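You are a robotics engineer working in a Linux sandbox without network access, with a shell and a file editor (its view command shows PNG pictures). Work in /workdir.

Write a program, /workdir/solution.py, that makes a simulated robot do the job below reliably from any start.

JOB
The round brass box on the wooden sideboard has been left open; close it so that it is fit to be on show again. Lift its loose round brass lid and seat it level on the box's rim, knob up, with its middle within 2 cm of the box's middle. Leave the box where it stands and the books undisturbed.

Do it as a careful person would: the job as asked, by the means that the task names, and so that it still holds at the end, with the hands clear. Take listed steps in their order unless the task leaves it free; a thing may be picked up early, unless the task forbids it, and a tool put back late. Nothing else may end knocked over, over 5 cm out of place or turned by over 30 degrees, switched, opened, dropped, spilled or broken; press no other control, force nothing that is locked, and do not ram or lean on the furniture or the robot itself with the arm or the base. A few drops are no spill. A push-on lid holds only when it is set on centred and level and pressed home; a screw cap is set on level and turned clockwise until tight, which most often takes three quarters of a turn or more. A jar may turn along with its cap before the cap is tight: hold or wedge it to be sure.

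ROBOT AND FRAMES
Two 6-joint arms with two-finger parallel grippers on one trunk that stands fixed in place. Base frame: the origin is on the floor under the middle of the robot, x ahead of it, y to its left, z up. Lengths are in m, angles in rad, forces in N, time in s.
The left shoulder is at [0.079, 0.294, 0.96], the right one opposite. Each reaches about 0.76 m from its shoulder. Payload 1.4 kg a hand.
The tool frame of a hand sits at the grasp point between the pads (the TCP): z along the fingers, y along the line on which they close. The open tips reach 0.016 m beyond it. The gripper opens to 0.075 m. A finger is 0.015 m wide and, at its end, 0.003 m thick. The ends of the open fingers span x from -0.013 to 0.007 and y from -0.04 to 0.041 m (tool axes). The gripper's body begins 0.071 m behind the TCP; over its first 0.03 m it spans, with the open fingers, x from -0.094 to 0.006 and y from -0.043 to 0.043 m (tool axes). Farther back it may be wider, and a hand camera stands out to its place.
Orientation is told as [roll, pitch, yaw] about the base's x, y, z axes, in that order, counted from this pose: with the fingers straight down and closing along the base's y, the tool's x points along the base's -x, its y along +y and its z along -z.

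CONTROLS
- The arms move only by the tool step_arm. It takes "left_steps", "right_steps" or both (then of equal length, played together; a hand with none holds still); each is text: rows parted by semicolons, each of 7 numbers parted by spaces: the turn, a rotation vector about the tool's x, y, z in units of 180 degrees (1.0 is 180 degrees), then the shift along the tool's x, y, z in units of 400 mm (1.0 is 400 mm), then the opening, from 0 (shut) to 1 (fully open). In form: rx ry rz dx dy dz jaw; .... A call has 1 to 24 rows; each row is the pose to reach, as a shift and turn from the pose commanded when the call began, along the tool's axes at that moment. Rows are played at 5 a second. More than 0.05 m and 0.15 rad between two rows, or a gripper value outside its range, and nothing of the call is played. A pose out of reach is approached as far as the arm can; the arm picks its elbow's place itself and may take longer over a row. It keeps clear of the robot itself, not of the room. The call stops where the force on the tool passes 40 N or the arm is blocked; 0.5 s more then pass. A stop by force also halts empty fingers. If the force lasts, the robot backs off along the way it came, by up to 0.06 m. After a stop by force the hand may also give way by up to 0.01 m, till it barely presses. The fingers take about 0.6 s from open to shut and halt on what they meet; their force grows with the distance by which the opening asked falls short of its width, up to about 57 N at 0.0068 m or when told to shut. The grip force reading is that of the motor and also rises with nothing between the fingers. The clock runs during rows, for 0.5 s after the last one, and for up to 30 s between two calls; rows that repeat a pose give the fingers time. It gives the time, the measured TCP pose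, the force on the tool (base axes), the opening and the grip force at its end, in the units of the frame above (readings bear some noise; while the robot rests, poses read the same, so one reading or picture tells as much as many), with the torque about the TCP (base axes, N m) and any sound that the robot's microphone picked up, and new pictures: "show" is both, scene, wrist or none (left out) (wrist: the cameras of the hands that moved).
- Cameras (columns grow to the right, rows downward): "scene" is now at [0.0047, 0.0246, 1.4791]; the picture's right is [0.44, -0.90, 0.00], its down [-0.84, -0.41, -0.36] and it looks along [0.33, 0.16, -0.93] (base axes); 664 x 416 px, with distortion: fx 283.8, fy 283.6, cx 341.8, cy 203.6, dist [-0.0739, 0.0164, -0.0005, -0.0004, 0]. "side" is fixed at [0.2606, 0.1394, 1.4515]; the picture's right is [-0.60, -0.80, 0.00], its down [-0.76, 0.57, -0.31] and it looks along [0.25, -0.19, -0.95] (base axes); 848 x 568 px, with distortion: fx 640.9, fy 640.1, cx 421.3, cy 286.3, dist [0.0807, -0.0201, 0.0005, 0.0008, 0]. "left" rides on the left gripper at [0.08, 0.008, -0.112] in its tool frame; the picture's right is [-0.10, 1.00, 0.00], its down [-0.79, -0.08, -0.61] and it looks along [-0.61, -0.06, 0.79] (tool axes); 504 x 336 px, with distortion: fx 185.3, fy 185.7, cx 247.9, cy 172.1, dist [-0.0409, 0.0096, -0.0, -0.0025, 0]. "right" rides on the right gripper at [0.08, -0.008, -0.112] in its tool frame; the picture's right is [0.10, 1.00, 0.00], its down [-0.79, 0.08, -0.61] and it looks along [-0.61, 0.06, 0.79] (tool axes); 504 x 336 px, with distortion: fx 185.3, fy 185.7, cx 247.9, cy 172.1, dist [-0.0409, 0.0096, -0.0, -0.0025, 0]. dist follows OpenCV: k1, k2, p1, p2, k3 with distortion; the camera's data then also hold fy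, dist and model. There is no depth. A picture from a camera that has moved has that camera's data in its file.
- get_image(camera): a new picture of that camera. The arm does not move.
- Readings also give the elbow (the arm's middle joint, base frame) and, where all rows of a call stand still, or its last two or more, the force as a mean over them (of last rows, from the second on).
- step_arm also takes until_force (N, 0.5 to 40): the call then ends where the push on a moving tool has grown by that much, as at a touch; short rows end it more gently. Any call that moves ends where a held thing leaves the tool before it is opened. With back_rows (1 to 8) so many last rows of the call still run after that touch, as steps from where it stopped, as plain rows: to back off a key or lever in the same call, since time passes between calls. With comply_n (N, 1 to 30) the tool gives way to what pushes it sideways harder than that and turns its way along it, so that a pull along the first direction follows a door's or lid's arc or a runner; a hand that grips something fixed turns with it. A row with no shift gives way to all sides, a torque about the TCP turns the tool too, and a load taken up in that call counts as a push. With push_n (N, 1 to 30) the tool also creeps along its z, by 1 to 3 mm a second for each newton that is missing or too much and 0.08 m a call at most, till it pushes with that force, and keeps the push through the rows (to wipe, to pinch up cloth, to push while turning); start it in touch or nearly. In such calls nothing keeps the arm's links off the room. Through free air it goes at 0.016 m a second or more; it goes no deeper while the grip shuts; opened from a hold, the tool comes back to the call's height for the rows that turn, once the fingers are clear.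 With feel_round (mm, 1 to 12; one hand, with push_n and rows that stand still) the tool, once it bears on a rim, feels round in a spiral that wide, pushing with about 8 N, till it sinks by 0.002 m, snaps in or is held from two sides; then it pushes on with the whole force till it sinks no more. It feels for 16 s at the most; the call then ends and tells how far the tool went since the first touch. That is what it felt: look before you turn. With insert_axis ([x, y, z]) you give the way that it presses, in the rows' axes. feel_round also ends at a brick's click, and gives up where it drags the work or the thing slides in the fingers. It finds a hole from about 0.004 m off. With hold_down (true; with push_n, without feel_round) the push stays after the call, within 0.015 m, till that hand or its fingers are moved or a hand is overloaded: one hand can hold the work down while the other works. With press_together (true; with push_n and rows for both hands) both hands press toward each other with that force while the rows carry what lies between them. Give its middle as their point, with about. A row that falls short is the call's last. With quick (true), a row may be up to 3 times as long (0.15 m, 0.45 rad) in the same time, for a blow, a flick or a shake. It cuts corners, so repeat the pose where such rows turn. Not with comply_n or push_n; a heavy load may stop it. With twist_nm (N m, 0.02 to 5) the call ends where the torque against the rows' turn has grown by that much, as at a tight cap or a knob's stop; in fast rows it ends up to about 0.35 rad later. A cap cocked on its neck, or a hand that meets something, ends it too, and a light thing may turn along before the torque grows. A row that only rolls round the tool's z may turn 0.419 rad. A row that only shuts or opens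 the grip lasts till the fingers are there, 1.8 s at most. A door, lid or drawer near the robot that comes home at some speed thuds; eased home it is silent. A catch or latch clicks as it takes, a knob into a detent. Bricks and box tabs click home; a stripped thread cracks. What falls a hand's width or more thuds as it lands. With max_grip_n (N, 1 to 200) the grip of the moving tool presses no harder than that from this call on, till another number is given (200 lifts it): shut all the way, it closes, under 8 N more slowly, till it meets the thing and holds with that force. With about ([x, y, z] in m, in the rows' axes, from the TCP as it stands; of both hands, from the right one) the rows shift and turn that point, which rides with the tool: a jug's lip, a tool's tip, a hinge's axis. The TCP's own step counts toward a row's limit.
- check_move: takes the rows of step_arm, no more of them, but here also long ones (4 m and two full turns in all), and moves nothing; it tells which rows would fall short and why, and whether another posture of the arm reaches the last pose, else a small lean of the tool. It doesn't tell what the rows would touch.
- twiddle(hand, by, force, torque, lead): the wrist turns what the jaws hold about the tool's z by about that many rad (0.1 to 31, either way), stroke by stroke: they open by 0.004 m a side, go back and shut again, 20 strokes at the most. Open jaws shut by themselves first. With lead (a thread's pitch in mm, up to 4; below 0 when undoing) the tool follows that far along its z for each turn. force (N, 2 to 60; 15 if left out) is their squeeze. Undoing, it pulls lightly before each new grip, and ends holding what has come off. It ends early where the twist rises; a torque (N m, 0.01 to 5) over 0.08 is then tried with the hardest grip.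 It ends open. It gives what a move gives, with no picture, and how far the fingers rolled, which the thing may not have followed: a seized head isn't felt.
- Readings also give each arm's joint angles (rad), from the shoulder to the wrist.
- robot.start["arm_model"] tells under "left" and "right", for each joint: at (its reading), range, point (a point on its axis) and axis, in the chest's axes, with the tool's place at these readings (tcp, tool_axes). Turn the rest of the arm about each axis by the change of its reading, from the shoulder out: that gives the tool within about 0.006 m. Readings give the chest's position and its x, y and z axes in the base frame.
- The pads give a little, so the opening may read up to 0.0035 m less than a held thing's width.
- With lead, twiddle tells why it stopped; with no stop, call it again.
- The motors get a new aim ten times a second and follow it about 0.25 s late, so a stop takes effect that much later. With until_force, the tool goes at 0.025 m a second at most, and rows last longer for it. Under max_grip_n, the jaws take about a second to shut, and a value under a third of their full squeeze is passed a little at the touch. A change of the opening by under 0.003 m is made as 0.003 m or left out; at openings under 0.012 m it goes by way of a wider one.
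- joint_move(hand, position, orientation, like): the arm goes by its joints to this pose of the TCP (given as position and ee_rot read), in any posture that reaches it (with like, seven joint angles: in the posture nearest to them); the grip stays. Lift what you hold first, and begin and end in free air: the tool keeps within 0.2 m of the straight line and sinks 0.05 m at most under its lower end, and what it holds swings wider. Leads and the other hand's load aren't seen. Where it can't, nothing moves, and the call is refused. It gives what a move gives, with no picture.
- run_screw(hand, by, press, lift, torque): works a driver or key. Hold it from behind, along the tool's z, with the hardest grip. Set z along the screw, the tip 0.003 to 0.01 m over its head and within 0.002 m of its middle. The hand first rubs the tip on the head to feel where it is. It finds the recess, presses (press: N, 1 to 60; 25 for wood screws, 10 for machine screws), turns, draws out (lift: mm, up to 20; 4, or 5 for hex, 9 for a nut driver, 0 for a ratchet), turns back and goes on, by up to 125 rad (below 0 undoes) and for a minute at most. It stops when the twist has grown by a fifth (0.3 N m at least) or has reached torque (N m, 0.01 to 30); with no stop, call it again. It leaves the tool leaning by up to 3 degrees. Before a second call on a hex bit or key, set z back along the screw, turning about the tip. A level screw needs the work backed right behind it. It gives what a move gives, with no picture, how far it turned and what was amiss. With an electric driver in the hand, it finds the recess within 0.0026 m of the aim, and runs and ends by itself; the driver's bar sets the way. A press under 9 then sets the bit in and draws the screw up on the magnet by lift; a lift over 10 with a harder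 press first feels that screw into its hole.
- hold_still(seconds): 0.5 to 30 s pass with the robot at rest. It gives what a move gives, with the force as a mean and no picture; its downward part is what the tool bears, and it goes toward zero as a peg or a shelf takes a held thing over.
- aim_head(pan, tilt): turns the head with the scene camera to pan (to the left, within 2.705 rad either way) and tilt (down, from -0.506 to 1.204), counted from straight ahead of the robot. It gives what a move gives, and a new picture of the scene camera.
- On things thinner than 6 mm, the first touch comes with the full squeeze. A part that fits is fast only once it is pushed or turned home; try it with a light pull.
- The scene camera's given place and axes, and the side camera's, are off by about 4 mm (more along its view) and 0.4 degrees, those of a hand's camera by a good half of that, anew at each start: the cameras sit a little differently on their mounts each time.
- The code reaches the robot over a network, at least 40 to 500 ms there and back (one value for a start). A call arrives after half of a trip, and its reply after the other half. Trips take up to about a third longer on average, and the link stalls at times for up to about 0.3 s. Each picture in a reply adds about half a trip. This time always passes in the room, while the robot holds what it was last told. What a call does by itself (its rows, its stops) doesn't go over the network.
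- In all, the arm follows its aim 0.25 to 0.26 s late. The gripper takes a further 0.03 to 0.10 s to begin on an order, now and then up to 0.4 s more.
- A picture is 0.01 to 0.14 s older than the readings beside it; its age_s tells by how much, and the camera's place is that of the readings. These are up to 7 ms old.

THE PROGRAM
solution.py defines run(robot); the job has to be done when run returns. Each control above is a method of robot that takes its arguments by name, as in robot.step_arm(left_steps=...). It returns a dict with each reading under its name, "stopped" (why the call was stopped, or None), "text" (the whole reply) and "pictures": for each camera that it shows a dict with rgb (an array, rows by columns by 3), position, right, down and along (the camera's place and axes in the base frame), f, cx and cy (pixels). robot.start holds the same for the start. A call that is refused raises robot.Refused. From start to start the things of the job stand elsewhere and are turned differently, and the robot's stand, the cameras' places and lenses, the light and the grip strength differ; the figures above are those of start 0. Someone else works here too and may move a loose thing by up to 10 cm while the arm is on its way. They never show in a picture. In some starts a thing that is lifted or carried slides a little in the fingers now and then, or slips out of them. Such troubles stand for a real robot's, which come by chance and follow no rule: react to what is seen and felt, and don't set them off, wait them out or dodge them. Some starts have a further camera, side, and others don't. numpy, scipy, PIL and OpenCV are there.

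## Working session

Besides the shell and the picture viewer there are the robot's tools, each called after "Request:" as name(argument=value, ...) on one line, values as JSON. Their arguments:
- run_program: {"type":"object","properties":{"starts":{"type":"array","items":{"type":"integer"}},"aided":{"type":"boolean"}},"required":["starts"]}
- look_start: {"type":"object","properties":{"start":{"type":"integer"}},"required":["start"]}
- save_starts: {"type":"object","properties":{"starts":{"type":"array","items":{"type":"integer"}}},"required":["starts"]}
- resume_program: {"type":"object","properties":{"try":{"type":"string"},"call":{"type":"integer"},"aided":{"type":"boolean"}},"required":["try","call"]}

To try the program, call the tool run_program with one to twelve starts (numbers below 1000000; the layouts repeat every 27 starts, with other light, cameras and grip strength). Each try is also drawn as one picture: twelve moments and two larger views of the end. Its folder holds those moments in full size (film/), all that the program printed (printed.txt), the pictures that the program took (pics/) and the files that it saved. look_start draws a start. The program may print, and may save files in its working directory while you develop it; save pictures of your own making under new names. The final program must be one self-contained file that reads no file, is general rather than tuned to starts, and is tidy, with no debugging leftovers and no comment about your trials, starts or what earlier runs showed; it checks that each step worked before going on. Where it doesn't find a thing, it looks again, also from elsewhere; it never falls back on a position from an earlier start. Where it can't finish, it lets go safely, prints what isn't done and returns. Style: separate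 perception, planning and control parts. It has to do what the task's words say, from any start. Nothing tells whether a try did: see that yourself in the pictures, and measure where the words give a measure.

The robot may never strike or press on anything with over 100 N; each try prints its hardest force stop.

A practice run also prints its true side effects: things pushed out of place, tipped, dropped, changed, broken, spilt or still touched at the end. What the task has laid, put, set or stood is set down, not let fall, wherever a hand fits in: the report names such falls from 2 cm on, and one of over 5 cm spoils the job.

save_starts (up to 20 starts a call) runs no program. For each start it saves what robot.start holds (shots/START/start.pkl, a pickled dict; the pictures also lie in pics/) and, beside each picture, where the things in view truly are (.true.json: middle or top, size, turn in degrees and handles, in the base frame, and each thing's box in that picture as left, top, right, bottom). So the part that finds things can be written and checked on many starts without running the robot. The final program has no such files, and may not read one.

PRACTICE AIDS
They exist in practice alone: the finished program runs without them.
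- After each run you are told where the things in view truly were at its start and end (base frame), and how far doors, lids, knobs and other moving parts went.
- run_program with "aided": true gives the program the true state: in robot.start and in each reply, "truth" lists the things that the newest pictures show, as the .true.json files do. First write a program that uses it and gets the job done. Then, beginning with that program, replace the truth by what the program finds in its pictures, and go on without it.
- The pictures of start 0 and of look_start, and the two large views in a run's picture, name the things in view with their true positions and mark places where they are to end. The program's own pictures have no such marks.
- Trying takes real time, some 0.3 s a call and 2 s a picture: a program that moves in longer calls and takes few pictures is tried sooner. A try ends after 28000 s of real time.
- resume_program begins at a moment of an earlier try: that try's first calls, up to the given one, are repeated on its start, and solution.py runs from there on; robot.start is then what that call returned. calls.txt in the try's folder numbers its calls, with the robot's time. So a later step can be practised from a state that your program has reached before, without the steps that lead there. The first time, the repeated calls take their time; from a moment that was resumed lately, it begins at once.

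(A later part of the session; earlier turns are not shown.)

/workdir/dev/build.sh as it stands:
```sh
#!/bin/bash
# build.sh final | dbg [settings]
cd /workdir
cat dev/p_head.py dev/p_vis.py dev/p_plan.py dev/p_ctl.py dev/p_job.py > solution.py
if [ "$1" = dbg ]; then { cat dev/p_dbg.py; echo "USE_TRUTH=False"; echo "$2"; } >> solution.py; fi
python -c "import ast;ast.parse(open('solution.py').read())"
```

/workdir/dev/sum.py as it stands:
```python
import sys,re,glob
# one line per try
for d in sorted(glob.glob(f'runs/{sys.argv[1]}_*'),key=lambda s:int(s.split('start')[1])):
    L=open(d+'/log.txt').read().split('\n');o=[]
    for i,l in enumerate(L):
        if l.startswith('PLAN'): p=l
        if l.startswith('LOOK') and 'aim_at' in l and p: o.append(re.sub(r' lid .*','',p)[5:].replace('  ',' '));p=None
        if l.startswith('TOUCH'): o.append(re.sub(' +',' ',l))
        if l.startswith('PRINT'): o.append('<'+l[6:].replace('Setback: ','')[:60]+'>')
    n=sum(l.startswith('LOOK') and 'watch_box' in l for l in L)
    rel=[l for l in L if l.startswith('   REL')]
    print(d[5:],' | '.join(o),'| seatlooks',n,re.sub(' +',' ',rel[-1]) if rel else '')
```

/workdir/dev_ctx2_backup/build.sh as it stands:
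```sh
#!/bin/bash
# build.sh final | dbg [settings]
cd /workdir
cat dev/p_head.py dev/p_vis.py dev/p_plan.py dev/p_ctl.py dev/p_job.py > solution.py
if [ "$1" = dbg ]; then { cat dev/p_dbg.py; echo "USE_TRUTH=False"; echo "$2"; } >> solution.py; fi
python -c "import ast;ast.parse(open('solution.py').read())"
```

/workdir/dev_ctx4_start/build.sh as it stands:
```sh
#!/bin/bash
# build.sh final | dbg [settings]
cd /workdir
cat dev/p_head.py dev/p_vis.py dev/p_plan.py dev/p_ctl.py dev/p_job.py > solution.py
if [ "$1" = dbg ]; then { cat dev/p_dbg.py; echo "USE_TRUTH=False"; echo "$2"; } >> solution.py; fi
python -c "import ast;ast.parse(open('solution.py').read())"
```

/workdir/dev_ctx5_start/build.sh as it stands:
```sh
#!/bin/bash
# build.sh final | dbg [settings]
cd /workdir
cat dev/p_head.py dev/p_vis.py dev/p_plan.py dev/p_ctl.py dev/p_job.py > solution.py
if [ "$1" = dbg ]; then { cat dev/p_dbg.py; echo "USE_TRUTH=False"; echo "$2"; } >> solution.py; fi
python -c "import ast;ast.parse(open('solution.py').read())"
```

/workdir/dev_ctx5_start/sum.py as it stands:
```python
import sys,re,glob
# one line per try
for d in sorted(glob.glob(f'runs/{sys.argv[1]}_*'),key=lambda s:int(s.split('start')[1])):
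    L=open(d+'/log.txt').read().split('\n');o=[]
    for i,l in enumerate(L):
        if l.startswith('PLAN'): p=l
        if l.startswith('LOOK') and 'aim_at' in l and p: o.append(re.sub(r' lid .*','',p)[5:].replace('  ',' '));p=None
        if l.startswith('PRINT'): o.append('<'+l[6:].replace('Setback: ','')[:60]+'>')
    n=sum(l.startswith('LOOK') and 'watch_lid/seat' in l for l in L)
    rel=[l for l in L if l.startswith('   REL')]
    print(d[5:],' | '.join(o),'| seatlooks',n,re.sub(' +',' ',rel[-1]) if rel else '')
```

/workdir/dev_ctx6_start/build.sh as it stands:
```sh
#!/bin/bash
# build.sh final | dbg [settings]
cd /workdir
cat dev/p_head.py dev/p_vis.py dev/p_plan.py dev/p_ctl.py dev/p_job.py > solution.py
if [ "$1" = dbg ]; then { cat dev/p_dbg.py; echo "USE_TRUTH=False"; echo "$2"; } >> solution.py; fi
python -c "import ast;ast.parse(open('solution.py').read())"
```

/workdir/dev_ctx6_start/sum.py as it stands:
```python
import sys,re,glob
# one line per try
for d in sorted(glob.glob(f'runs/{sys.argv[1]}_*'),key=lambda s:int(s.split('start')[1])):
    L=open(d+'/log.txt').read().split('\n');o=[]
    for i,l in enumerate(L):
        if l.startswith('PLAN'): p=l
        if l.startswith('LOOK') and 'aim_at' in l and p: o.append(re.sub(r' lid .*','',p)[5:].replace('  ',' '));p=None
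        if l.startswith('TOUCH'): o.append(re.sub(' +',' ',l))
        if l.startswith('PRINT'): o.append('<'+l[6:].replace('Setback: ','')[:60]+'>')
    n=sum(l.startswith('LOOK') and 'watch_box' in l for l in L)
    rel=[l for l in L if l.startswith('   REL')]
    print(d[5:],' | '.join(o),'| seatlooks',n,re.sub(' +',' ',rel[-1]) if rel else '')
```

```bash
cd /workdir; python dev/sum.py 039; python dev/lg.py 039_start241 | cut -c1-190 | grep -v aim_at_knob
```

```text
039_start48 left take 30/10/0 leave 30/0/0  | TOUCH True [-1.3 -0.5 2.5] | <The box is closed.> | seatlooks 3  REL [-1.1 1.3 -1.3] slant [0.2 0.2]
039_start51 left take 30/10/0 leave 30/0/0  | <the lid has moved.> | left take 30/0/0 leave 30/0/0  | TOUCH True [-1.3 -0.6 1.8] | <The box is closed.> | seatlooks 2  REL [-1.3 -0.7 -1.4] slant [0.2 0.1]
039_start237 right take 30/0/0 leave 30/0/0  | TOUCH True [-2.4 -2.1 0.9] | <The box is closed.> | seatlooks 4  REL [ 0.9 -0.5 -0.7] slant [-0.3 -0.2]
039_start241 left take 30/0/0 leave 30/0/0 [547.6 138.1] | right take 58/0/0 leave 58/0/13  | <right arm: stopped in row 14 (right hand): the held thing le> | left take 30/0/0 leave 30/0/0 [545.6 143.5] | <left arm: stopped in row 6 (left hand): the held thing left > | left take 30/0/0 leave 30/0/0 [548.9 136.6] | right take 58/0/0 leave 58/0/13  | TOUCH False [4. 9.7 1.9] | TOUCH True [0.2 5.8 1.2] | <The box is closed.> | seatlooks 8  REL [-1.6 -1.4 -1.4] slant [ 0.3 -0.1]
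039_start264 right take 30/0/0 leave 30/0/0  | TOUCH True [-2.3 -2.2 2.3] | <The box is closed.> | seatlooks 3  REL [-0.3 1. -0.6] slant [-0. -0.]
039_start270 right take 30/0/0 leave 30/0/0  | TOUCH True [-1.5 -1.4 1.1] | <The box is closed.> | seatlooks 3  REL [-0. 0.2 -0.5] slant [-0. 0.1]
SURVEY lid [562 148.2 560.4] [-0.2 -0.2] box [716.6 -36.7 560.8] true lid [556 154 559.5] 0
PLAN right take 58/0/0 leave 58/0/15 lid [562 148.2 560.4] box [716.6 -36.7 560.8]
#0 inspect L38.1/1.15 T[556 154 559.5] t0 | box m0.78 s[-5.1 1.1] dg[6.8 17.1 20.4] e[14.4 9.5 21.7]
#1 inspect L37.7/1.31 T[556 154 559.5] t0 | lid m0.79 s[-5.2 -1.3] dg[-1 10.8 0.5] e[11.8 22.1 21.8]
PLAN left take 30/0/0 leave 30/0/0 [552 138.2] lid [562 148.2 560.4] box [716.6 -36.7 560.8]
#2 inspect L37.8/0.82 T[556 154 559.5] t0 | box m0.75 s[-2.6 -0.2] dg[1.5 5.4 13.5] e[9.1 -2.3 14.8]
#3 inspect L29.5/1.97 T[556 154 559.5] t0 | lid m0.79 s[-2.7 -0.9] dg[4.2 4.6 -6 ] e[11.6 4.1 8.4]
PLAN left take 30/0/0 leave 30/0/0 [547.6 138.1] lid [567.6 158.1 567.9] box [718.1 -31.3 574.3]
#7 watch_lid/carry/put_aside L32.0/1.49 T[552 157 578.5] t1 | lid m0.69 s[-2.5 -1.1] dg[-0.6 2.2 -0.5]
#8 watch_lid/put_aside L34.7/1.48 T[562 140 585.5] t2 | lid m0.72 s[-5.1 -0.1] dg[0.1 -0.1 0.2]
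SURVEY lid [550.2 139.7 560.7] [0 -0] box [716.6 -36.6 560.9] true lid [544 146 559.5] 0
PLAN right take 58/0/0 leave 58/0/11 lid [557 156.9 581.1] box [723.3 -19.4 581.2]
#9 inspect L37.8/1.04 T[544 146 559.5] t0 | box m0.80 s[-5.1 0.8] dg[2.6 -0.8 -0.4] e[16.9 8.8 21.3]
#10 inspect L37.5/1.41 T[544 146 559.5] t0 | lid m0.78 s[-5.3 -1.4] dg[-2.4 11.4 1.9] e[13.1 21.5 23.1]
PLAN right take 58/0/0 leave 58/0/13 lid [557.1 167.5 582.6] box [725.9 -20.2 580.8]
#14 watch_lid/carry/seat L62.5/1.04 T[543 144 576.5] t1 | lid m0.57 s[-4.6 -1.5] dg[0.4 -2 0.6]
PRINT Setback: right arm: stopped in row 14 (right hand): the held thing left the tool; the commanded pose is now the measured one.
SURVEY lid [610 95.5 561.1] [-0.2 -0.3] box [717.1 -37.5 560.7] true lid [604 102 559.5] 0
PLAN left take 30/0/0 leave 30/0/0 [551.4 140.9] lid [611.4 100.9 574.7] box [718.6 -32.1 574.2]
#15 inspect L37.1/0.84 T[604 102 559.5] t0 | box m0.78 s[-2.8 -0.9] dg[-0.1 -1 -0.5] e[8.5 -4.2 14.2]
#16 inspect L35.6/1.89 T[604 102 559.5] t0 | lid m0.69 s[-2.8 -0.3] dg[4.3 3.7 -3.5] e[11.6 1.5 11.1]
PLAN left take 30/0/0 leave 30/0/0 [545.6 143.5] lid [615.6 103.5 570.6] box [718.5 -33.2 573.7]
PRINT Setback: left arm: stopped in row 6 (left hand): the held thing left the tool; the commanded pose is now the measured one.
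SURVEY lid [603.5 98.9 560.4] [-0.2 -0.1] box [717 -37.3 560.7] true lid [597 105 559.5] 0
PLAN right take 58/0/4 leave 58/0/13 lid [612.9 115.3 580.4] box [726.3 -21 580.7]
#20 inspect L37.0/1.03 T[597 105 559.5] t0 | box m0.80 s[-5.2 0.9] dg[0.2 -0.9 0.2] e[16.5 7.1 21.4]
#21 inspect L37.4/1.30 T[597 105 559.5] t0 | lid m0.82 s[-5.4 -0.8] dg[-1.5 9.9 1.4] e[14.5 19.3 22.4]
PLAN left take 30/0/0 leave 30/0/0 [554.9 143.2] lid [604.9 103.2 573.4] box [718.4 -33 573.7]
#22 inspect L37.4/0.84 T[597 105 559.5] t0 | box m0.80 s[-2.7 -0 ] dg[-0.8 -1.9 0.8] e[7.6 -5.9 15 ]
#23 inspect L35.6/1.89 T[597 105 559.5] t0 | lid m0.75 s[-2.6 -0.4] dg[4.8 5.2 -3.8] e[11.9 1.6 10.9]
PLAN left take 30/0/0 leave 30/0/0 [548.9 136.6] lid [608.9 106.6 570.4] box [717.6 -34.9 574.5]
#27 watch_lid/carry/put_aside L31.6/1.07 T[594 108 578.5] t1 | lid m0.72 s[-2.7 -0.8] dg[1 1.6 0.4]
#28 watch_lid/put_aside L33.7/1.48 T[558 137 584.5] t2 | lid m0.70 s[-4.4 0.4] dg[-0.1 -0 -0.1]
SURVEY lid [549.1 136.5 560.7] [0.1 0 ] box [716.9 -37.2 560.8] true lid [543 143 559.5] 0
PLAN right take 58/0/0 leave 58/0/13 lid [558.7 152 580.8] box [726.4 -21.7 580.9]
#29 inspect L38.2/1.01 T[543 143 559.5] t0 | box m0.78 s[-5.5 0.8] dg[-0.2 2.3 -0 ] e[16.2 9.6 21.4]
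#30 inspect L38.3/1.42 T[543 143 559.5] t0 | lid m0.81 s[-5.2 -1.1] dg[-2.2 9.2 1.6] e[13.3 20.5 22.8]
PLAN right take 58/0/0 leave 58/0/13 lid [556.3 163.5 582.3] box [726.2 -19.4 580.9]
#34 watch_lid/carry/seat L62.2/1.06 T[542 140 577.5] t1 | lid m0.58 s[-4.5 -1.6] dg[1.1 -3 -0.5]
#35 watch_lid/watch_box/centre L67.2/0.55 T[10 -1 23] t5 | lid m0.63 s[-9.9 -0.9] dg[0.3 -0.9 0 ] | box m0.69 s[-5.1 0.1] dg[-3.3 1.4 0.4] REL [9.8 -0.6 24.3] slant [-4.8 -1 ]
#36 watch_lid/watch_box/centre L66.2/0.53 T[7 0 24] t4 | lid m0.70 s[-8.6 -1.3] dg[-0.2 0.3 -0 ] | box m0.73 s[-5.1 0.1] dg[-3.7 5.1 -0.4] REL [6.6 0.5 24.3] slant [-3.6 -1.4]
#37 watch_lid/watch_box/centre L66.4/0.52 T[5 0 16] t4 | lid m0.71 s[-8.9 -1.4] dg[0.3 -0 -0.2] | box m0.61 s[-5.1 0 ] dg[-4.1 6.2 0.1] REL [5.3 0.4 16.6] slant [-3.8 -1.4]
#38 watch_lid/watch_box/centre L65.3/0.53 T[2 2 15] t3 | lid m0.71 s[-7.9 -1 ] dg[0.1 -0.1 -0.1] | box m0.63 s[-5.2 0.1] dg[-3.4 5.9 1.1] REL [1.5 2 15.2] slant [-2.7 -1.1]
#39 watch_lid/is_seen_to_miss/seat L64.8/0.50 T[-2 1 7] t2 | lid m0.73 s[-7.3 -0.8] dg[-0.2 0 -0 ] | box m0.47 s[-5.2 0 ] dg[-0.2 -0.5 -1.4] REL [-1.6 1.6 6.7] slant [-2.1 -0.9]
TOUCH False [4 9.7 1.9]
#40 watch_lid/watch_box/centre L64.8/0.50 T[-2 1 7] t2 | lid m0.73 s[-7.3 -0.8] dg[-0.1 -0 -0 ] | box m0.51 s[-4.7 0.2] dg[-3.8 5.3 -0.9] REL [-1.9 1.5 7.2] slant [-2.5 -1 ]
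#41 watch_lid/watch_box/centre L66.5/0.52 T[3 4 16] t4 | lid m0.70 s[-8.8 -1.7] dg[-0.1 0.3 0.4] | box m0.59 s[-5.2 0 ] dg[-2.2 2.8 1.6] REL [3.6 4.1 16 ] slant [-3.6 -1.7]
#42 watch_lid/watch_box/centre L65.7/0.52 T[2 3 16] t3 | lid m0.71 s[-8 -1.4] dg[0.1 -0.3 -0.4] | box m0.62 s[-5.2 0.1] dg[-2 2 1.3] REL [2 3.4 15.7] slant [-2.9 -1.5]
#43 watch_lid/watch_box/centre L67.2/0.51 T[10 4 33] t5 | lid m0.64 s[-9.5 -1.8] dg[0.1 -0.2 0.2] | box m0.80 s[-5.3 0.1] dg[-0 2.1 0.4] REL [8.7 4.5 33.5] slant [-4.1 -1.9]
#44 watch_lid/is_seen_to_miss/seat L65.3/0.50 T[-1 -2 4] t2 | lid m0.65 s[-5.6 -2.2] dg[-1.8 0.7 -1.9] | box m0.48 s[-5.3 0.1] dg[-2.9 0.4 -1.3] REL [-1 -0.9 2.9] slant [-0.3 -2.2]
TOUCH True [0.2 5.8 1.2]
#45 inspect L38.4/1.02 T[-3 -2 0] t0 | lid m0.79 s[-5.1 0.7] dg[-0 -4.3 -1 ] e[15.4 7.8 20.2] | box m1.00 s[-5.5 0.8] dg[1.6 -2.9 0.4] e[17.8 6.7 21.8] REL [-1.6 -1.4 -1.4] slant [0.3 -0.1]
PRINT The box is closed.
```

```bash
cd /workdir; dev/build.sh final; cp solution.py solution_final_b.py; wc -l solution.py; awk 'length>120' solution.py | wc -l; diff solution_final_a.py solution.py; md5sum solution.py
```

```text
1136 solution.py
0
401a402,406
> def around(pose, step):
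>     """A pose and its six neighbours."""
>     return pose + step * np.vstack([np.zeros(5), np.eye(5)[:3], -np.eye(5)[:3]])
> 
> 
404,405c409,410
<     guesses = guess + 0.022 * np.vstack([np.zeros(5), np.eye(5)[:3], -np.eye(5)[:3]])
<     pose = best_match((locate(view, shape, start, spread_of(0.014, 0.014, 0.08)) for start in guesses), 0.5)
---
>     spread = spread_of(0.014, 0.014, 0.08)
>     pose = best_match((locate(view, shape, start, spread) for start in around(guess, 0.022)), 0.5)
430,431c435,437
<     spreads = spread_of(0.008, 0.006, 0.02), spread_of(0.016, 0.006, 0.02)
<     return best_match((locate(view, BOX, guess, spread, lid) for spread in spreads), 0.4)
---
>     """The box under the carried lid. Its flange can pass for its rim, so a match at an unlikely height counts less."""
>     found = (locate(view, BOX, start, spread_of(0.012, 0.006, 0.02), lid) for start in around(guess, 0.008))
>     return best_match(((pose, match - 30 * max(abs(pose[2] - guess[2]) - 0.008, 0)) for pose, match in found), 0.4)
995,997c1001,1008
<         """Sees the lid in the fingers and the box under it, in one picture."""
<         view = self.watch_lid()
<         return needed(track_box(view, self.scene.box, self.scene.lid), "the box is not under the lid")
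---
>         """Sees the lid in the fingers and the box under it in one picture, if need be from a little higher up."""
>         for _ in range(3):
>             view = self.watch_lid()
>             box = track_box(view, self.scene.box, self.scene.lid)
>             if box is not None:
>                 return box
>             self.arm.glide(self.arm.frame.shifted(0.008 * UP))
>         raise Setback("the box is not under the lid")
2bf3ffefdb10a4c21f3be4545ac10c83  solution.py
```

Request:
run_program(starts=[300,301,302,303,304,305,306,307,308,309,310,311])

```text
start 300: the program ran to its end; ended at 87 s after 37 calls; force stops 0; side effects: none; picture: runs/040_start300/film.png
truly, at the start (base frame, m): brass lid middle [0.505, 0.131, 0.58], turned 45.0 degrees; round brass box middle [0.643, 0.002, 0.582], turned -47.0 degrees; Ferns book middle [0.3, 0.351, 0.651], turned -43.0 degrees; Paper book middle [0.303, 0.326, 0.626], turned -48.0 degrees; Quiet Rooms book middle [0.339, 0.319, 0.601], turned -39.0 degrees; Stone book middle [0.353, 0.319, 0.574], turned -45.0 degrees; far top sideboard drawer middle [0.437, 0.214, 0.426], slid to 0.0 (shut 0.0, open 0.3)
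truly, at the end (base frame, m): brass lid middle [0.642, 0.001, 0.62], turned 26.0 degrees; round brass box middle [0.643, 0.002, 0.582], turned -47.0 degrees; Ferns book middle [0.3, 0.351, 0.651], turned -43.0 degrees; Paper book middle [0.303, 0.326, 0.626], turned -48.0 degrees; Quiet Rooms book middle [0.339, 0.319, 0.601], turned -39.0 degrees; Stone book middle [0.353, 0.319, 0.574], turned -45.0 degrees; short blue vase middle [0.143, 0.708, 0.707], turned 45.0 degrees
truly, parts that move: far top sideboard drawer slides from 0 (shut) to 300 (open) mm: 0 at the start, 0 to 0 on the way, 0 at the end; near top sideboard drawer slides from 0 (shut) to 300 (open) mm: 0 at the start, 0 to 0 on the way, 0 at the end; far middle sideboard drawer slides from 0 (shut) to 300 (open) mm: 0 at the start, 0 to 0 on the way, 0 at the end; near middle sideboard drawer slides from 0 (shut) to 300 (open) mm: 0 at the start, 0 to 0 on the way, 0 at the end
The box is closed.

start 301: the program ran to its end; ended at 80 s after 39 calls; force stops 0; side effects: none; picture: runs/040_start301/film.png
truly, at the start (base frame, m): brass lid middle [0.496, 0.189, 0.58], turned 53.0 degrees; round brass box middle [0.608, -0.027, 0.582], turned -23.0 degrees; Ferns book middle [0.227, 0.424, 0.651], turned -43.0 degrees; Quiet Rooms book middle [0.266, 0.392, 0.601], turned -39.0 degrees; Paper book middle [0.231, 0.399, 0.626], turned -48.0 degrees; Stone book middle [0.28, 0.392, 0.574], turned -45.0 degrees
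truly, at the end (base frame, m): brass lid middle [0.606, -0.026, 0.62], turned 27.0 degrees; round brass box middle [0.608, -0.027, 0.582], turned -23.0 degrees; Ferns book middle [0.227, 0.424, 0.651], turned -43.0 degrees; Paper book middle [0.231, 0.399, 0.626], turned -48.0 degrees; Quiet Rooms book middle [0.266, 0.392, 0.601], turned -39.0 degrees; Stone book middle [0.28, 0.392, 0.574], turned -45.0 degrees
truly, parts that move: near top sideboard drawer slides from 0 (shut) to 300 (open) mm: 0 at the start, 0 to 0 on the way, 0 at the end; far top sideboard drawer slides from 0 (shut) to 300 (open) mm: 0 at the start, 0 to 0 on the way, 0 at the end; far middle sideboard drawer slides from 0 (shut) to 300 (open) mm: 0 at the start, 0 to 0 on the way, 0 at the end; near middle sideboard drawer slides from 0 (shut) to 300 (open) mm: 0 at the start, 0 to 0 on the way, 0 at the end
The box is closed.

start 302: the program ran to its end; ended at 205 s after 91 calls; force stops 0; side effects: none; picture: runs/040_start302/film.png
truly, at the start (base frame, m): brass lid middle [0.591, 0.195, 0.58], turned 45.0 degrees; round brass box middle [0.651, -0.049, 0.582], turned -69.0 degrees; Ferns book middle [0.386, 0.414, 0.651], turned -43.0 degrees; Paper book middle [0.39, 0.39, 0.626], turned -48.0 degrees; Quiet Rooms book middle [0.425, 0.383, 0.601], turned -39.0 degrees; short blue vase middle [0.107, 0.744, 0.707], turned 45.0 degrees; Stone book middle [0.439, 0.383, 0.574], turned -45.0 degrees; tall blue vase middle [-0.037, 0.699, 0.757], turned 45.0 degrees
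truly, at the end (base frame, m): brass lid middle [0.652, -0.05, 0.62], turned -23.0 degrees; round brass box middle [0.651, -0.049, 0.582], turned -69.0 degrees; Ferns book middle [0.386, 0.414, 0.651], turned -43.0 degrees; Paper book middle [0.39, 0.39, 0.626], turned -48.0 degrees; Quiet Rooms book middle [0.425, 0.383, 0.601], turned -39.0 degrees; Stone book middle [0.439, 0.383, 0.574], turned -45.0 degrees
truly, parts that move: near top sideboard drawer slides from 0 (shut) to 300 (open) mm: 0 at the start, 0 to 0 on the way, 0 at the end; far top sideboard drawer slides from 0 (shut) to 300 (open) mm: 0 at the start, 0 to 0 on the way, 0 at the end; far middle sideboard drawer slides from 0 (shut) to 300 (open) mm: 0 at the start, 0 to 0 on the way, 0 at the end; near middle sideboard drawer slides from 0 (shut) to 300 (open) mm: 0 at the start, 0 to 0 on the way, 0 at the end
Setback: right arm: stopped in row 6 (right hand): the held thing left the tool; the commanded pose is now the measured one.
The box is closed.

start 303: the program ran to its end; ended at 145 s after 64 calls; force stops 0; side effects: none; picture: runs/040_start303/film.png
truly, at the start (base frame, m): brass lid middle [0.649, 0.155, 0.58], turned -137.0 degrees; round brass box middle [0.711, -0.078, 0.582], turned 131.0 degrees; Ferns book middle [0.312, 0.409, 0.651], turned -43.0 degrees; Paper book middle [0.315, 0.385, 0.626], turned -48.0 degrees; Quiet Rooms book middle [0.351, 0.378, 0.601], turned -39.0 degrees; Stone book middle [0.365, 0.378, 0.574], turned -45.0 degrees; short blue vase middle [0.143, 0.779, 0.707], turned 45.0 degrees; tall blue vase middle [-0.001, 0.734, 0.757], turned 45.0 degrees
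truly, at the end (base frame, m): brass lid middle [0.708, -0.078, 0.62], turned -165.0 degrees; round brass box middle [0.711, -0.078, 0.582], turned 131.0 degrees; Ferns book middle [0.312, 0.409, 0.651], turned -43.0 degrees; Paper book middle [0.315, 0.385, 0.626], turned -48.0 degrees; Quiet Rooms book middle [0.351, 0.378, 0.601], turned -39.0 degrees; Stone book middle [0.365, 0.378, 0.574], turned -45.0 degrees
truly, parts that move: near top sideboard drawer slides from 0 (shut) to 300 (open) mm: 0 at the start, 0 to 0 on the way, 0 at the end; far top sideboard drawer slides from 0 (shut) to 300 (open) mm: 0 at the start, 0 to 0 on the way, 0 at the end; near middle sideboard drawer slides from 0 (shut) to 300 (open) mm: 0 at the start, 0 to 0 on the way, 0 at the end; far middle sideboard drawer slides from 0 (shut) to 300 (open) mm: 0 at the start, 0 to 0 on the way, 0 at the end
The box is closed.

start 304: the program ran to its end; ended at 186 s after 89 calls; force stops 0; side effects: none; picture: runs/040_start304/film.png
truly, at the start (base frame, m): brass lid middle [0.544, 0.122, 0.58], turned -158.0 degrees; round brass box middle [0.687, -0.055, 0.582], turned 48.0 degrees; Ferns book middle [0.25, 0.349, 0.651], turned -43.0 degrees; Quiet Rooms book middle [0.289, 0.317, 0.601], turned -39.0 degrees; Paper book middle [0.254, 0.325, 0.626], turned -48.0 degrees; Stone book middle [0.303, 0.317, 0.574], turned -45.0 degrees; far top sideboard drawer middle [0.366, 0.285, 0.426], slid to 0.0 (shut 0.0, open 0.3)
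truly, at the end (base frame, m): brass lid middle [0.687, -0.055, 0.62], turned 179.0 degrees; round brass box middle [0.687, -0.055, 0.582], turned 48.0 degrees; Ferns book middle [0.25, 0.349, 0.651], turned -43.0 degrees; Paper book middle [0.254, 0.325, 0.626], turned -48.0 degrees; Quiet Rooms book middle [0.289, 0.317, 0.601], turned -39.0 degrees; Stone book middle [0.303, 0.317, 0.574], turned -45.0 degrees; far top sideboard drawer middle [0.366, 0.285, 0.426], slid to 0.0 (shut 0.0, open 0.3)
truly, parts that move: far top sideboard drawer slides from 0 (shut) to 300 (open) mm: 0 at the start, 0 to 0 on the way, 0 at the end; near top sideboard drawer slides from 0 (shut) to 300 (open) mm: 0 at the start, 0 to 0 on the way, 0 at the end; near middle sideboard drawer slides from 0 (shut) to 300 (open) mm: 0 at the start, 0 to 0 on the way, 0 at the end; far middle sideboard drawer slides from 0 (shut) to 300 (open) mm: 0 at the start, 0 to 0 on the way, 0 at the end
Setback: right arm: stopped in row 7 (right hand): the held thing left the tool; the commanded pose is now the measured one.
Setback: right arm: stopped in row 8 (right hand): the held thing left the tool; the commanded pose is now the measured one.
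The box is closed.

start 305: the program ran to its end; ended at 84 s after 35 calls; force stops 0; side effects: none; picture: runs/040_start305/film.png
truly, at the start (base frame, m): brass lid middle [0.523, 0.175, 0.58], turned -46.0 degrees; round brass box middle [0.682, 0.067, 0.582], turned -44.0 degrees; Paper book middle [0.34, 0.481, 0.626], turned -48.0 degrees; Quiet Rooms book middle [0.376, 0.474, 0.601], turned -39.0 degrees; Ferns book middle [0.337, 0.506, 0.651], turned -43.0 degrees; Stone book middle [0.39, 0.474, 0.574], turned -45.0 degrees; far top sideboard drawer middle [0.331, 0.32, 0.426], slid to 0.0 (shut 0.0, open 0.3)
truly, at the end (base frame, m): brass lid middle [0.681, 0.066, 0.62], turned -52.0 degrees; round brass box middle [0.682, 0.067, 0.582], turned -44.0 degrees; Ferns book middle [0.337, 0.506, 0.651], turned -43.0 degrees; Paper book middle [0.34, 0.481, 0.626], turned -48.0 degrees; Quiet Rooms book middle [0.376, 0.474, 0.601], turned -39.0 degrees; Stone book middle [0.39, 0.474, 0.574], turned -45.0 degrees; far top sideboard drawer middle [0.331, 0.32, 0.426], slid to 0.0 (shut 0.0, open 0.3)
truly, parts that move: far top sideboard drawer slides from 0 (shut) to 300 (open) mm: 0 at the start, 0 to 0 on the way, 0 at the end; near top sideboard drawer slides from 0 (shut) to 300 (open) mm: 0 at the start, 0 to 0 on the way, 0 at the end; near middle sideboard drawer slides from 0 (shut) to 300 (open) mm: 0 at the start, 0 to 0 on the way, 0 at the end; far middle sideboard drawer slides from 0 (shut) to 300 (open) mm: 0 at the start, 0 to 0 on the way, 0 at the end
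The box is closed.

start 306: the program ran to its end; ended at 167 s after 69 calls; force stops 0; side effects: none; picture: runs/040_start306/film.png
truly, at the start (base frame, m): brass lid middle [0.572, 0.148, 0.58], turned 45.0 degrees; round brass box middle [0.653, -0.114, 0.582], turned 123.0 degrees; Paper book middle [0.341, 0.341, 0.626], turned -48.0 degrees; Ferns book middle [0.337, 0.366, 0.651], turned -43.0 degrees; Quiet Rooms book middle [0.376, 0.334, 0.601], turned -39.0 degrees; Stone book middle [0.39, 0.334, 0.574], turned -45.0 degrees; far top sideboard drawer middle [0.401, 0.249, 0.426], slid to 0.0 (shut 0.0, open 0.3)
truly, at the end (base frame, m): brass lid middle [0.651, -0.115, 0.62], turned -7.0 degrees; round brass box middle [0.653, -0.114, 0.582], turned 123.0 degrees; Ferns book middle [0.337, 0.366, 0.651], turned -43.0 degrees; Paper book middle [0.341, 0.341, 0.626], turned -48.0 degrees; Quiet Rooms book middle [0.376, 0.334, 0.601], turned -39.0 degrees; Stone book middle [0.39, 0.334, 0.574], turned -45.0 degrees
truly, parts that move: far top sideboard drawer slides from 0 (shut) to 300 (open) mm: 0 at the start, 0 to 0 on the way, 0 at the end; near top sideboard drawer slides from 0 (shut) to 300 (open) mm: 0 at the start, 0 to 0 on the way, 0 at the end; far middle sideboard drawer slides from 0 (shut) to 300 (open) mm: 0 at the start, 0 to 0 on the way, 0 at the end; near middle sideboard drawer slides from 0 (shut) to 300 (open) mm: 0 at the start, 0 to 0 on the way, 0 at the end
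The box is closed.

start 307: the program ran to its end; ended at 89 s after 35 calls; force stops 0; side effects: none; picture: runs/040_start307/film.png
truly, at the start (base frame, m): brass lid middle [0.518, 0.249, 0.58], turned 62.0 degrees; round brass box middle [0.693, 0.031, 0.582], turned -131.0 degrees; Ferns book middle [0.228, 0.422, 0.651], turned -43.0 degrees; Paper book middle [0.232, 0.397, 0.626], turned -48.0 degrees; short blue vase middle [0.108, 0.744, 0.707], turned 45.0 degrees; Quiet Rooms book middle [0.267, 0.39, 0.601], turned -39.0 degrees; Stone book middle [0.282, 0.39, 0.574], turned -45.0 degrees; tall blue vase middle [-0.037, 0.699, 0.757], turned 45.0 degrees
truly, at the end (base frame, m): brass lid middle [0.691, 0.031, 0.62], turned 25.0 degrees; round brass box middle [0.693, 0.031, 0.582], turned -131.0 degrees; Ferns book middle [0.228, 0.422, 0.651], turned -43.0 degrees; Paper book middle [0.232, 0.397, 0.626], turned -48.0 degrees; Quiet Rooms book middle [0.267, 0.39, 0.601], turned -39.0 degrees; Stone book middle [0.282, 0.39, 0.574], turned -45.0 degrees
truly, parts that move: near top sideboard drawer slides from 0 (shut) to 300 (open) mm: 0 at the start, 0 to 0 on the way, 0 at the end; far top sideboard drawer slides from 0 (shut) to 300 (open) mm: 0 at the start, 0 to 0 on the way, 0 at the end; far middle sideboard drawer slides from 0 (shut) to 300 (open) mm: 0 at the start, 0 to 0 on the way, 0 at the end; near middle sideboard drawer slides from 0 (shut) to 300 (open) mm: 0 at the start, 0 to 0 on the way, 0 at the end
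The box is closed.

start 308: the program ran to its end; ended at 159 s after 66 calls; force stops 0; side effects: none; picture: runs/040_start308/film.png
truly, at the start (base frame, m): brass lid middle [0.576, 0.146, 0.58], turned 135.0 degrees; round brass box middle [0.687, -0.034, 0.582], turned 136.0 degrees; Ferns book middle [0.345, 0.373, 0.651], turned -43.0 degrees; Paper book middle [0.349, 0.349, 0.626], turned -48.0 degrees; Quiet Rooms book middle [0.384, 0.342, 0.601], turned -39.0 degrees; Stone book middle [0.398, 0.342, 0.574], turned -45.0 degrees; far top sideboard drawer middle [0.401, 0.249, 0.426], slid to 0.0 (shut 0.0, open 0.3)
truly, at the end (base frame, m): brass lid middle [0.688, -0.036, 0.62], turned 98.0 degrees; round brass box middle [0.687, -0.034, 0.582], turned 136.0 degrees; Ferns book middle [0.345, 0.373, 0.651], turned -43.0 degrees; Paper book middle [0.349, 0.349, 0.626], turned -48.0 degrees; Quiet Rooms book middle [0.384, 0.342, 0.601], turned -39.0 degrees; Stone book middle [0.398, 0.342, 0.574], turned -45.0 degrees
truly, parts that move: far top sideboard drawer slides from 0 (shut) to 300 (open) mm: 0 at the start, 0 to 0 on the way, 0 at the end; near top sideboard drawer slides from 0 (shut) to 300 (open) mm: 0 at the start, 0 to 0 on the way, 0 at the end; far middle sideboard drawer slides from 0 (shut) to 300 (open) mm: 0 at the start, 0 to 0 on the way, 0 at the end; near middle sideboard drawer slides from 0 (shut) to 300 (open) mm: 0 at the start, 0 to 0 on the way, 0 at the end
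The box is closed.

start 309: the program ran to its end; ended at 95 s after 41 calls; force stops 0; side effects: none; picture: runs/040_start309/film.png
truly, at the start (base frame, m): brass lid middle [0.471, 0.165, 0.58], turned 45.0 degrees; round brass box middle [0.605, -0.069, 0.582], turned 27.0 degrees; Ferns book middle [0.266, 0.385, 0.651], turned -43.0 degrees; Paper book middle [0.269, 0.36, 0.626], turned -48.0 degrees; Quiet Rooms book middle [0.305, 0.353, 0.601], turned -39.0 degrees; Stone book middle [0.319, 0.353, 0.574], turned -45.0 degrees
truly, at the end (base frame, m): brass lid middle [0.603, -0.07, 0.62], turned 17.0 degrees; round brass box middle [0.604, -0.069, 0.582], turned 27.0 degrees; Ferns book middle [0.266, 0.385, 0.651], turned -43.0 degrees; Paper book middle [0.269, 0.36, 0.626], turned -48.0 degrees; Quiet Rooms book middle [0.305, 0.353, 0.601], turned -39.0 degrees; Stone book middle [0.319, 0.353, 0.574], turned -45.0 degrees
truly, parts that move: near top sideboard drawer slides from 0 (shut) to 300 (open) mm: 0 at the start, 0 to 0 on the way, 0 at the end; far top sideboard drawer slides from 0 (shut) to 300 (open) mm: 0 at the start, 0 to 0 on the way, 0 at the end; far middle sideboard drawer slides from 0 (shut) to 300 (open) mm: 0 at the start, 0 to 0 on the way, 0 at the end; near middle sideboard drawer slides from 0 (shut) to 300 (open) mm: 0 at the start, 0 to 0 on the way, 0 at the end
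The box is closed.

start 310: the program ran to its end; ended at 79 s after 37 calls; force stops 0; side effects: none; picture: runs/040_start310/film.png
truly, at the start (base frame, m): brass lid middle [0.429, 0.078, 0.58], turned -44.0 degrees; round brass box middle [0.7, -0.085, 0.582], turned 81.0 degrees; Paper book middle [0.255, 0.326, 0.626], turned -48.0 degrees; Ferns book middle [0.252, 0.351, 0.651], turned -43.0 degrees; Quiet Rooms book middle [0.291, 0.319, 0.601], turned -39.0 degrees; Stone book middle [0.305, 0.319, 0.574], turned -45.0 degrees
truly, at the end (base frame, m): brass lid middle [0.699, -0.086, 0.62], turned -69.0 degrees; round brass box middle [0.7, -0.085, 0.582], turned 81.0 degrees; Ferns book middle [0.252, 0.351, 0.651], turned -43.0 degrees; Paper book middle [0.255, 0.326, 0.626], turned -48.0 degrees; Quiet Rooms book middle [0.291, 0.319, 0.601], turned -39.0 degrees; Stone book middle [0.305, 0.319, 0.574], turned -45.0 degrees; far top sideboard drawer middle [0.366, 0.284, 0.426], slid to 0.0 (shut 0.0, open 0.3)
truly, parts that move: far top sideboard drawer slides from 0 (shut) to 300 (open) mm: 0 at the start, 0 to 0 on the way, 0 at the end; near top sideboard drawer slides from 0 (shut) to 300 (open) mm: 0 at the start, 0 to 0 on the way, 0 at the end; near middle sideboard drawer slides from 0 (shut) to 300 (open) mm: 0 at the start, 0 to 0 on the way, 0 at the end; far middle sideboard drawer slides from 0 (shut) to 300 (open) mm: 0 at the start, 0 to 0 on the way, 0 at the end; near sideboard left door turns from 0 (shut) to 100 (open) degrees: 0 at the start, 0 to 0 on the way, 0 at the end
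The box is closed.

start 311: the program ran to its end; ended at 158 s after 65 calls; force stops 0; side effects: none; picture: runs/040_start311/film.png
truly, at the start (base frame, m): brass lid middle [0.615, 0.214, 0.58], turned 38.0 degrees; round brass box middle [0.686, -0.047, 0.582], turned -112.0 degrees; Paper book middle [0.373, 0.373, 0.626], turned -48.0 degrees; Ferns book middle [0.369, 0.397, 0.651], turned -43.0 degrees; Quiet Rooms book middle [0.408, 0.365, 0.601], turned -39.0 degrees; Stone book middle [0.422, 0.365, 0.574], turned -45.0 degrees; far top sideboard drawer middle [0.401, 0.249, 0.426], slid to 0.0 (shut 0.0, open 0.3)
truly, at the end (base frame, m): brass lid middle [0.687, -0.048, 0.62], turned -15.0 degrees; round brass box middle [0.686, -0.047, 0.582], turned -112.0 degrees; Ferns book middle [0.369, 0.397, 0.651], turned -43.0 degrees; Paper book middle [0.373, 0.373, 0.626], turned -48.0 degrees; Quiet Rooms book middle [0.408, 0.365, 0.601], turned -39.0 degrees; Stone book middle [0.422, 0.365, 0.574], turned -45.0 degrees
truly, parts that move: far top sideboard drawer slides from 0 (shut) to 300 (open) mm: 0 at the start, 0 to 0 on the way, 0 at the end; near top sideboard drawer slides from 0 (shut) to 300 (open) mm: 0 at the start, 0 to 0 on the way, 0 at the end; far middle sideboard drawer slides from 0 (shut) to 300 (open) mm: 0 at the start, 0 to 0 on the way, 0 at the end; near middle sideboard drawer slides from 0 (shut) to 300 (open) mm: 0 at the start, 0 to 0 on the way, 0 at the end
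The box is closed.
```

```bash
cd /workdir; md5sum solution.py solution_final_b.py; wc -l solution.py; ls runs | tail -20
```

```text
2bf3ffefdb10a4c21f3be4545ac10c83  solution.py
2bf3ffefdb10a4c21f3be4545ac10c83  solution_final_b.py
1136 solution.py
037_start242
038_start237
039_start237
039_start241
039_start264
039_start270
039_start48
039_start51
040_start300
040_start301
040_start302
040_start303
040_start304
040_start305
040_start306
040_start307
040_start308
040_start309
040_start310
040_start311
```

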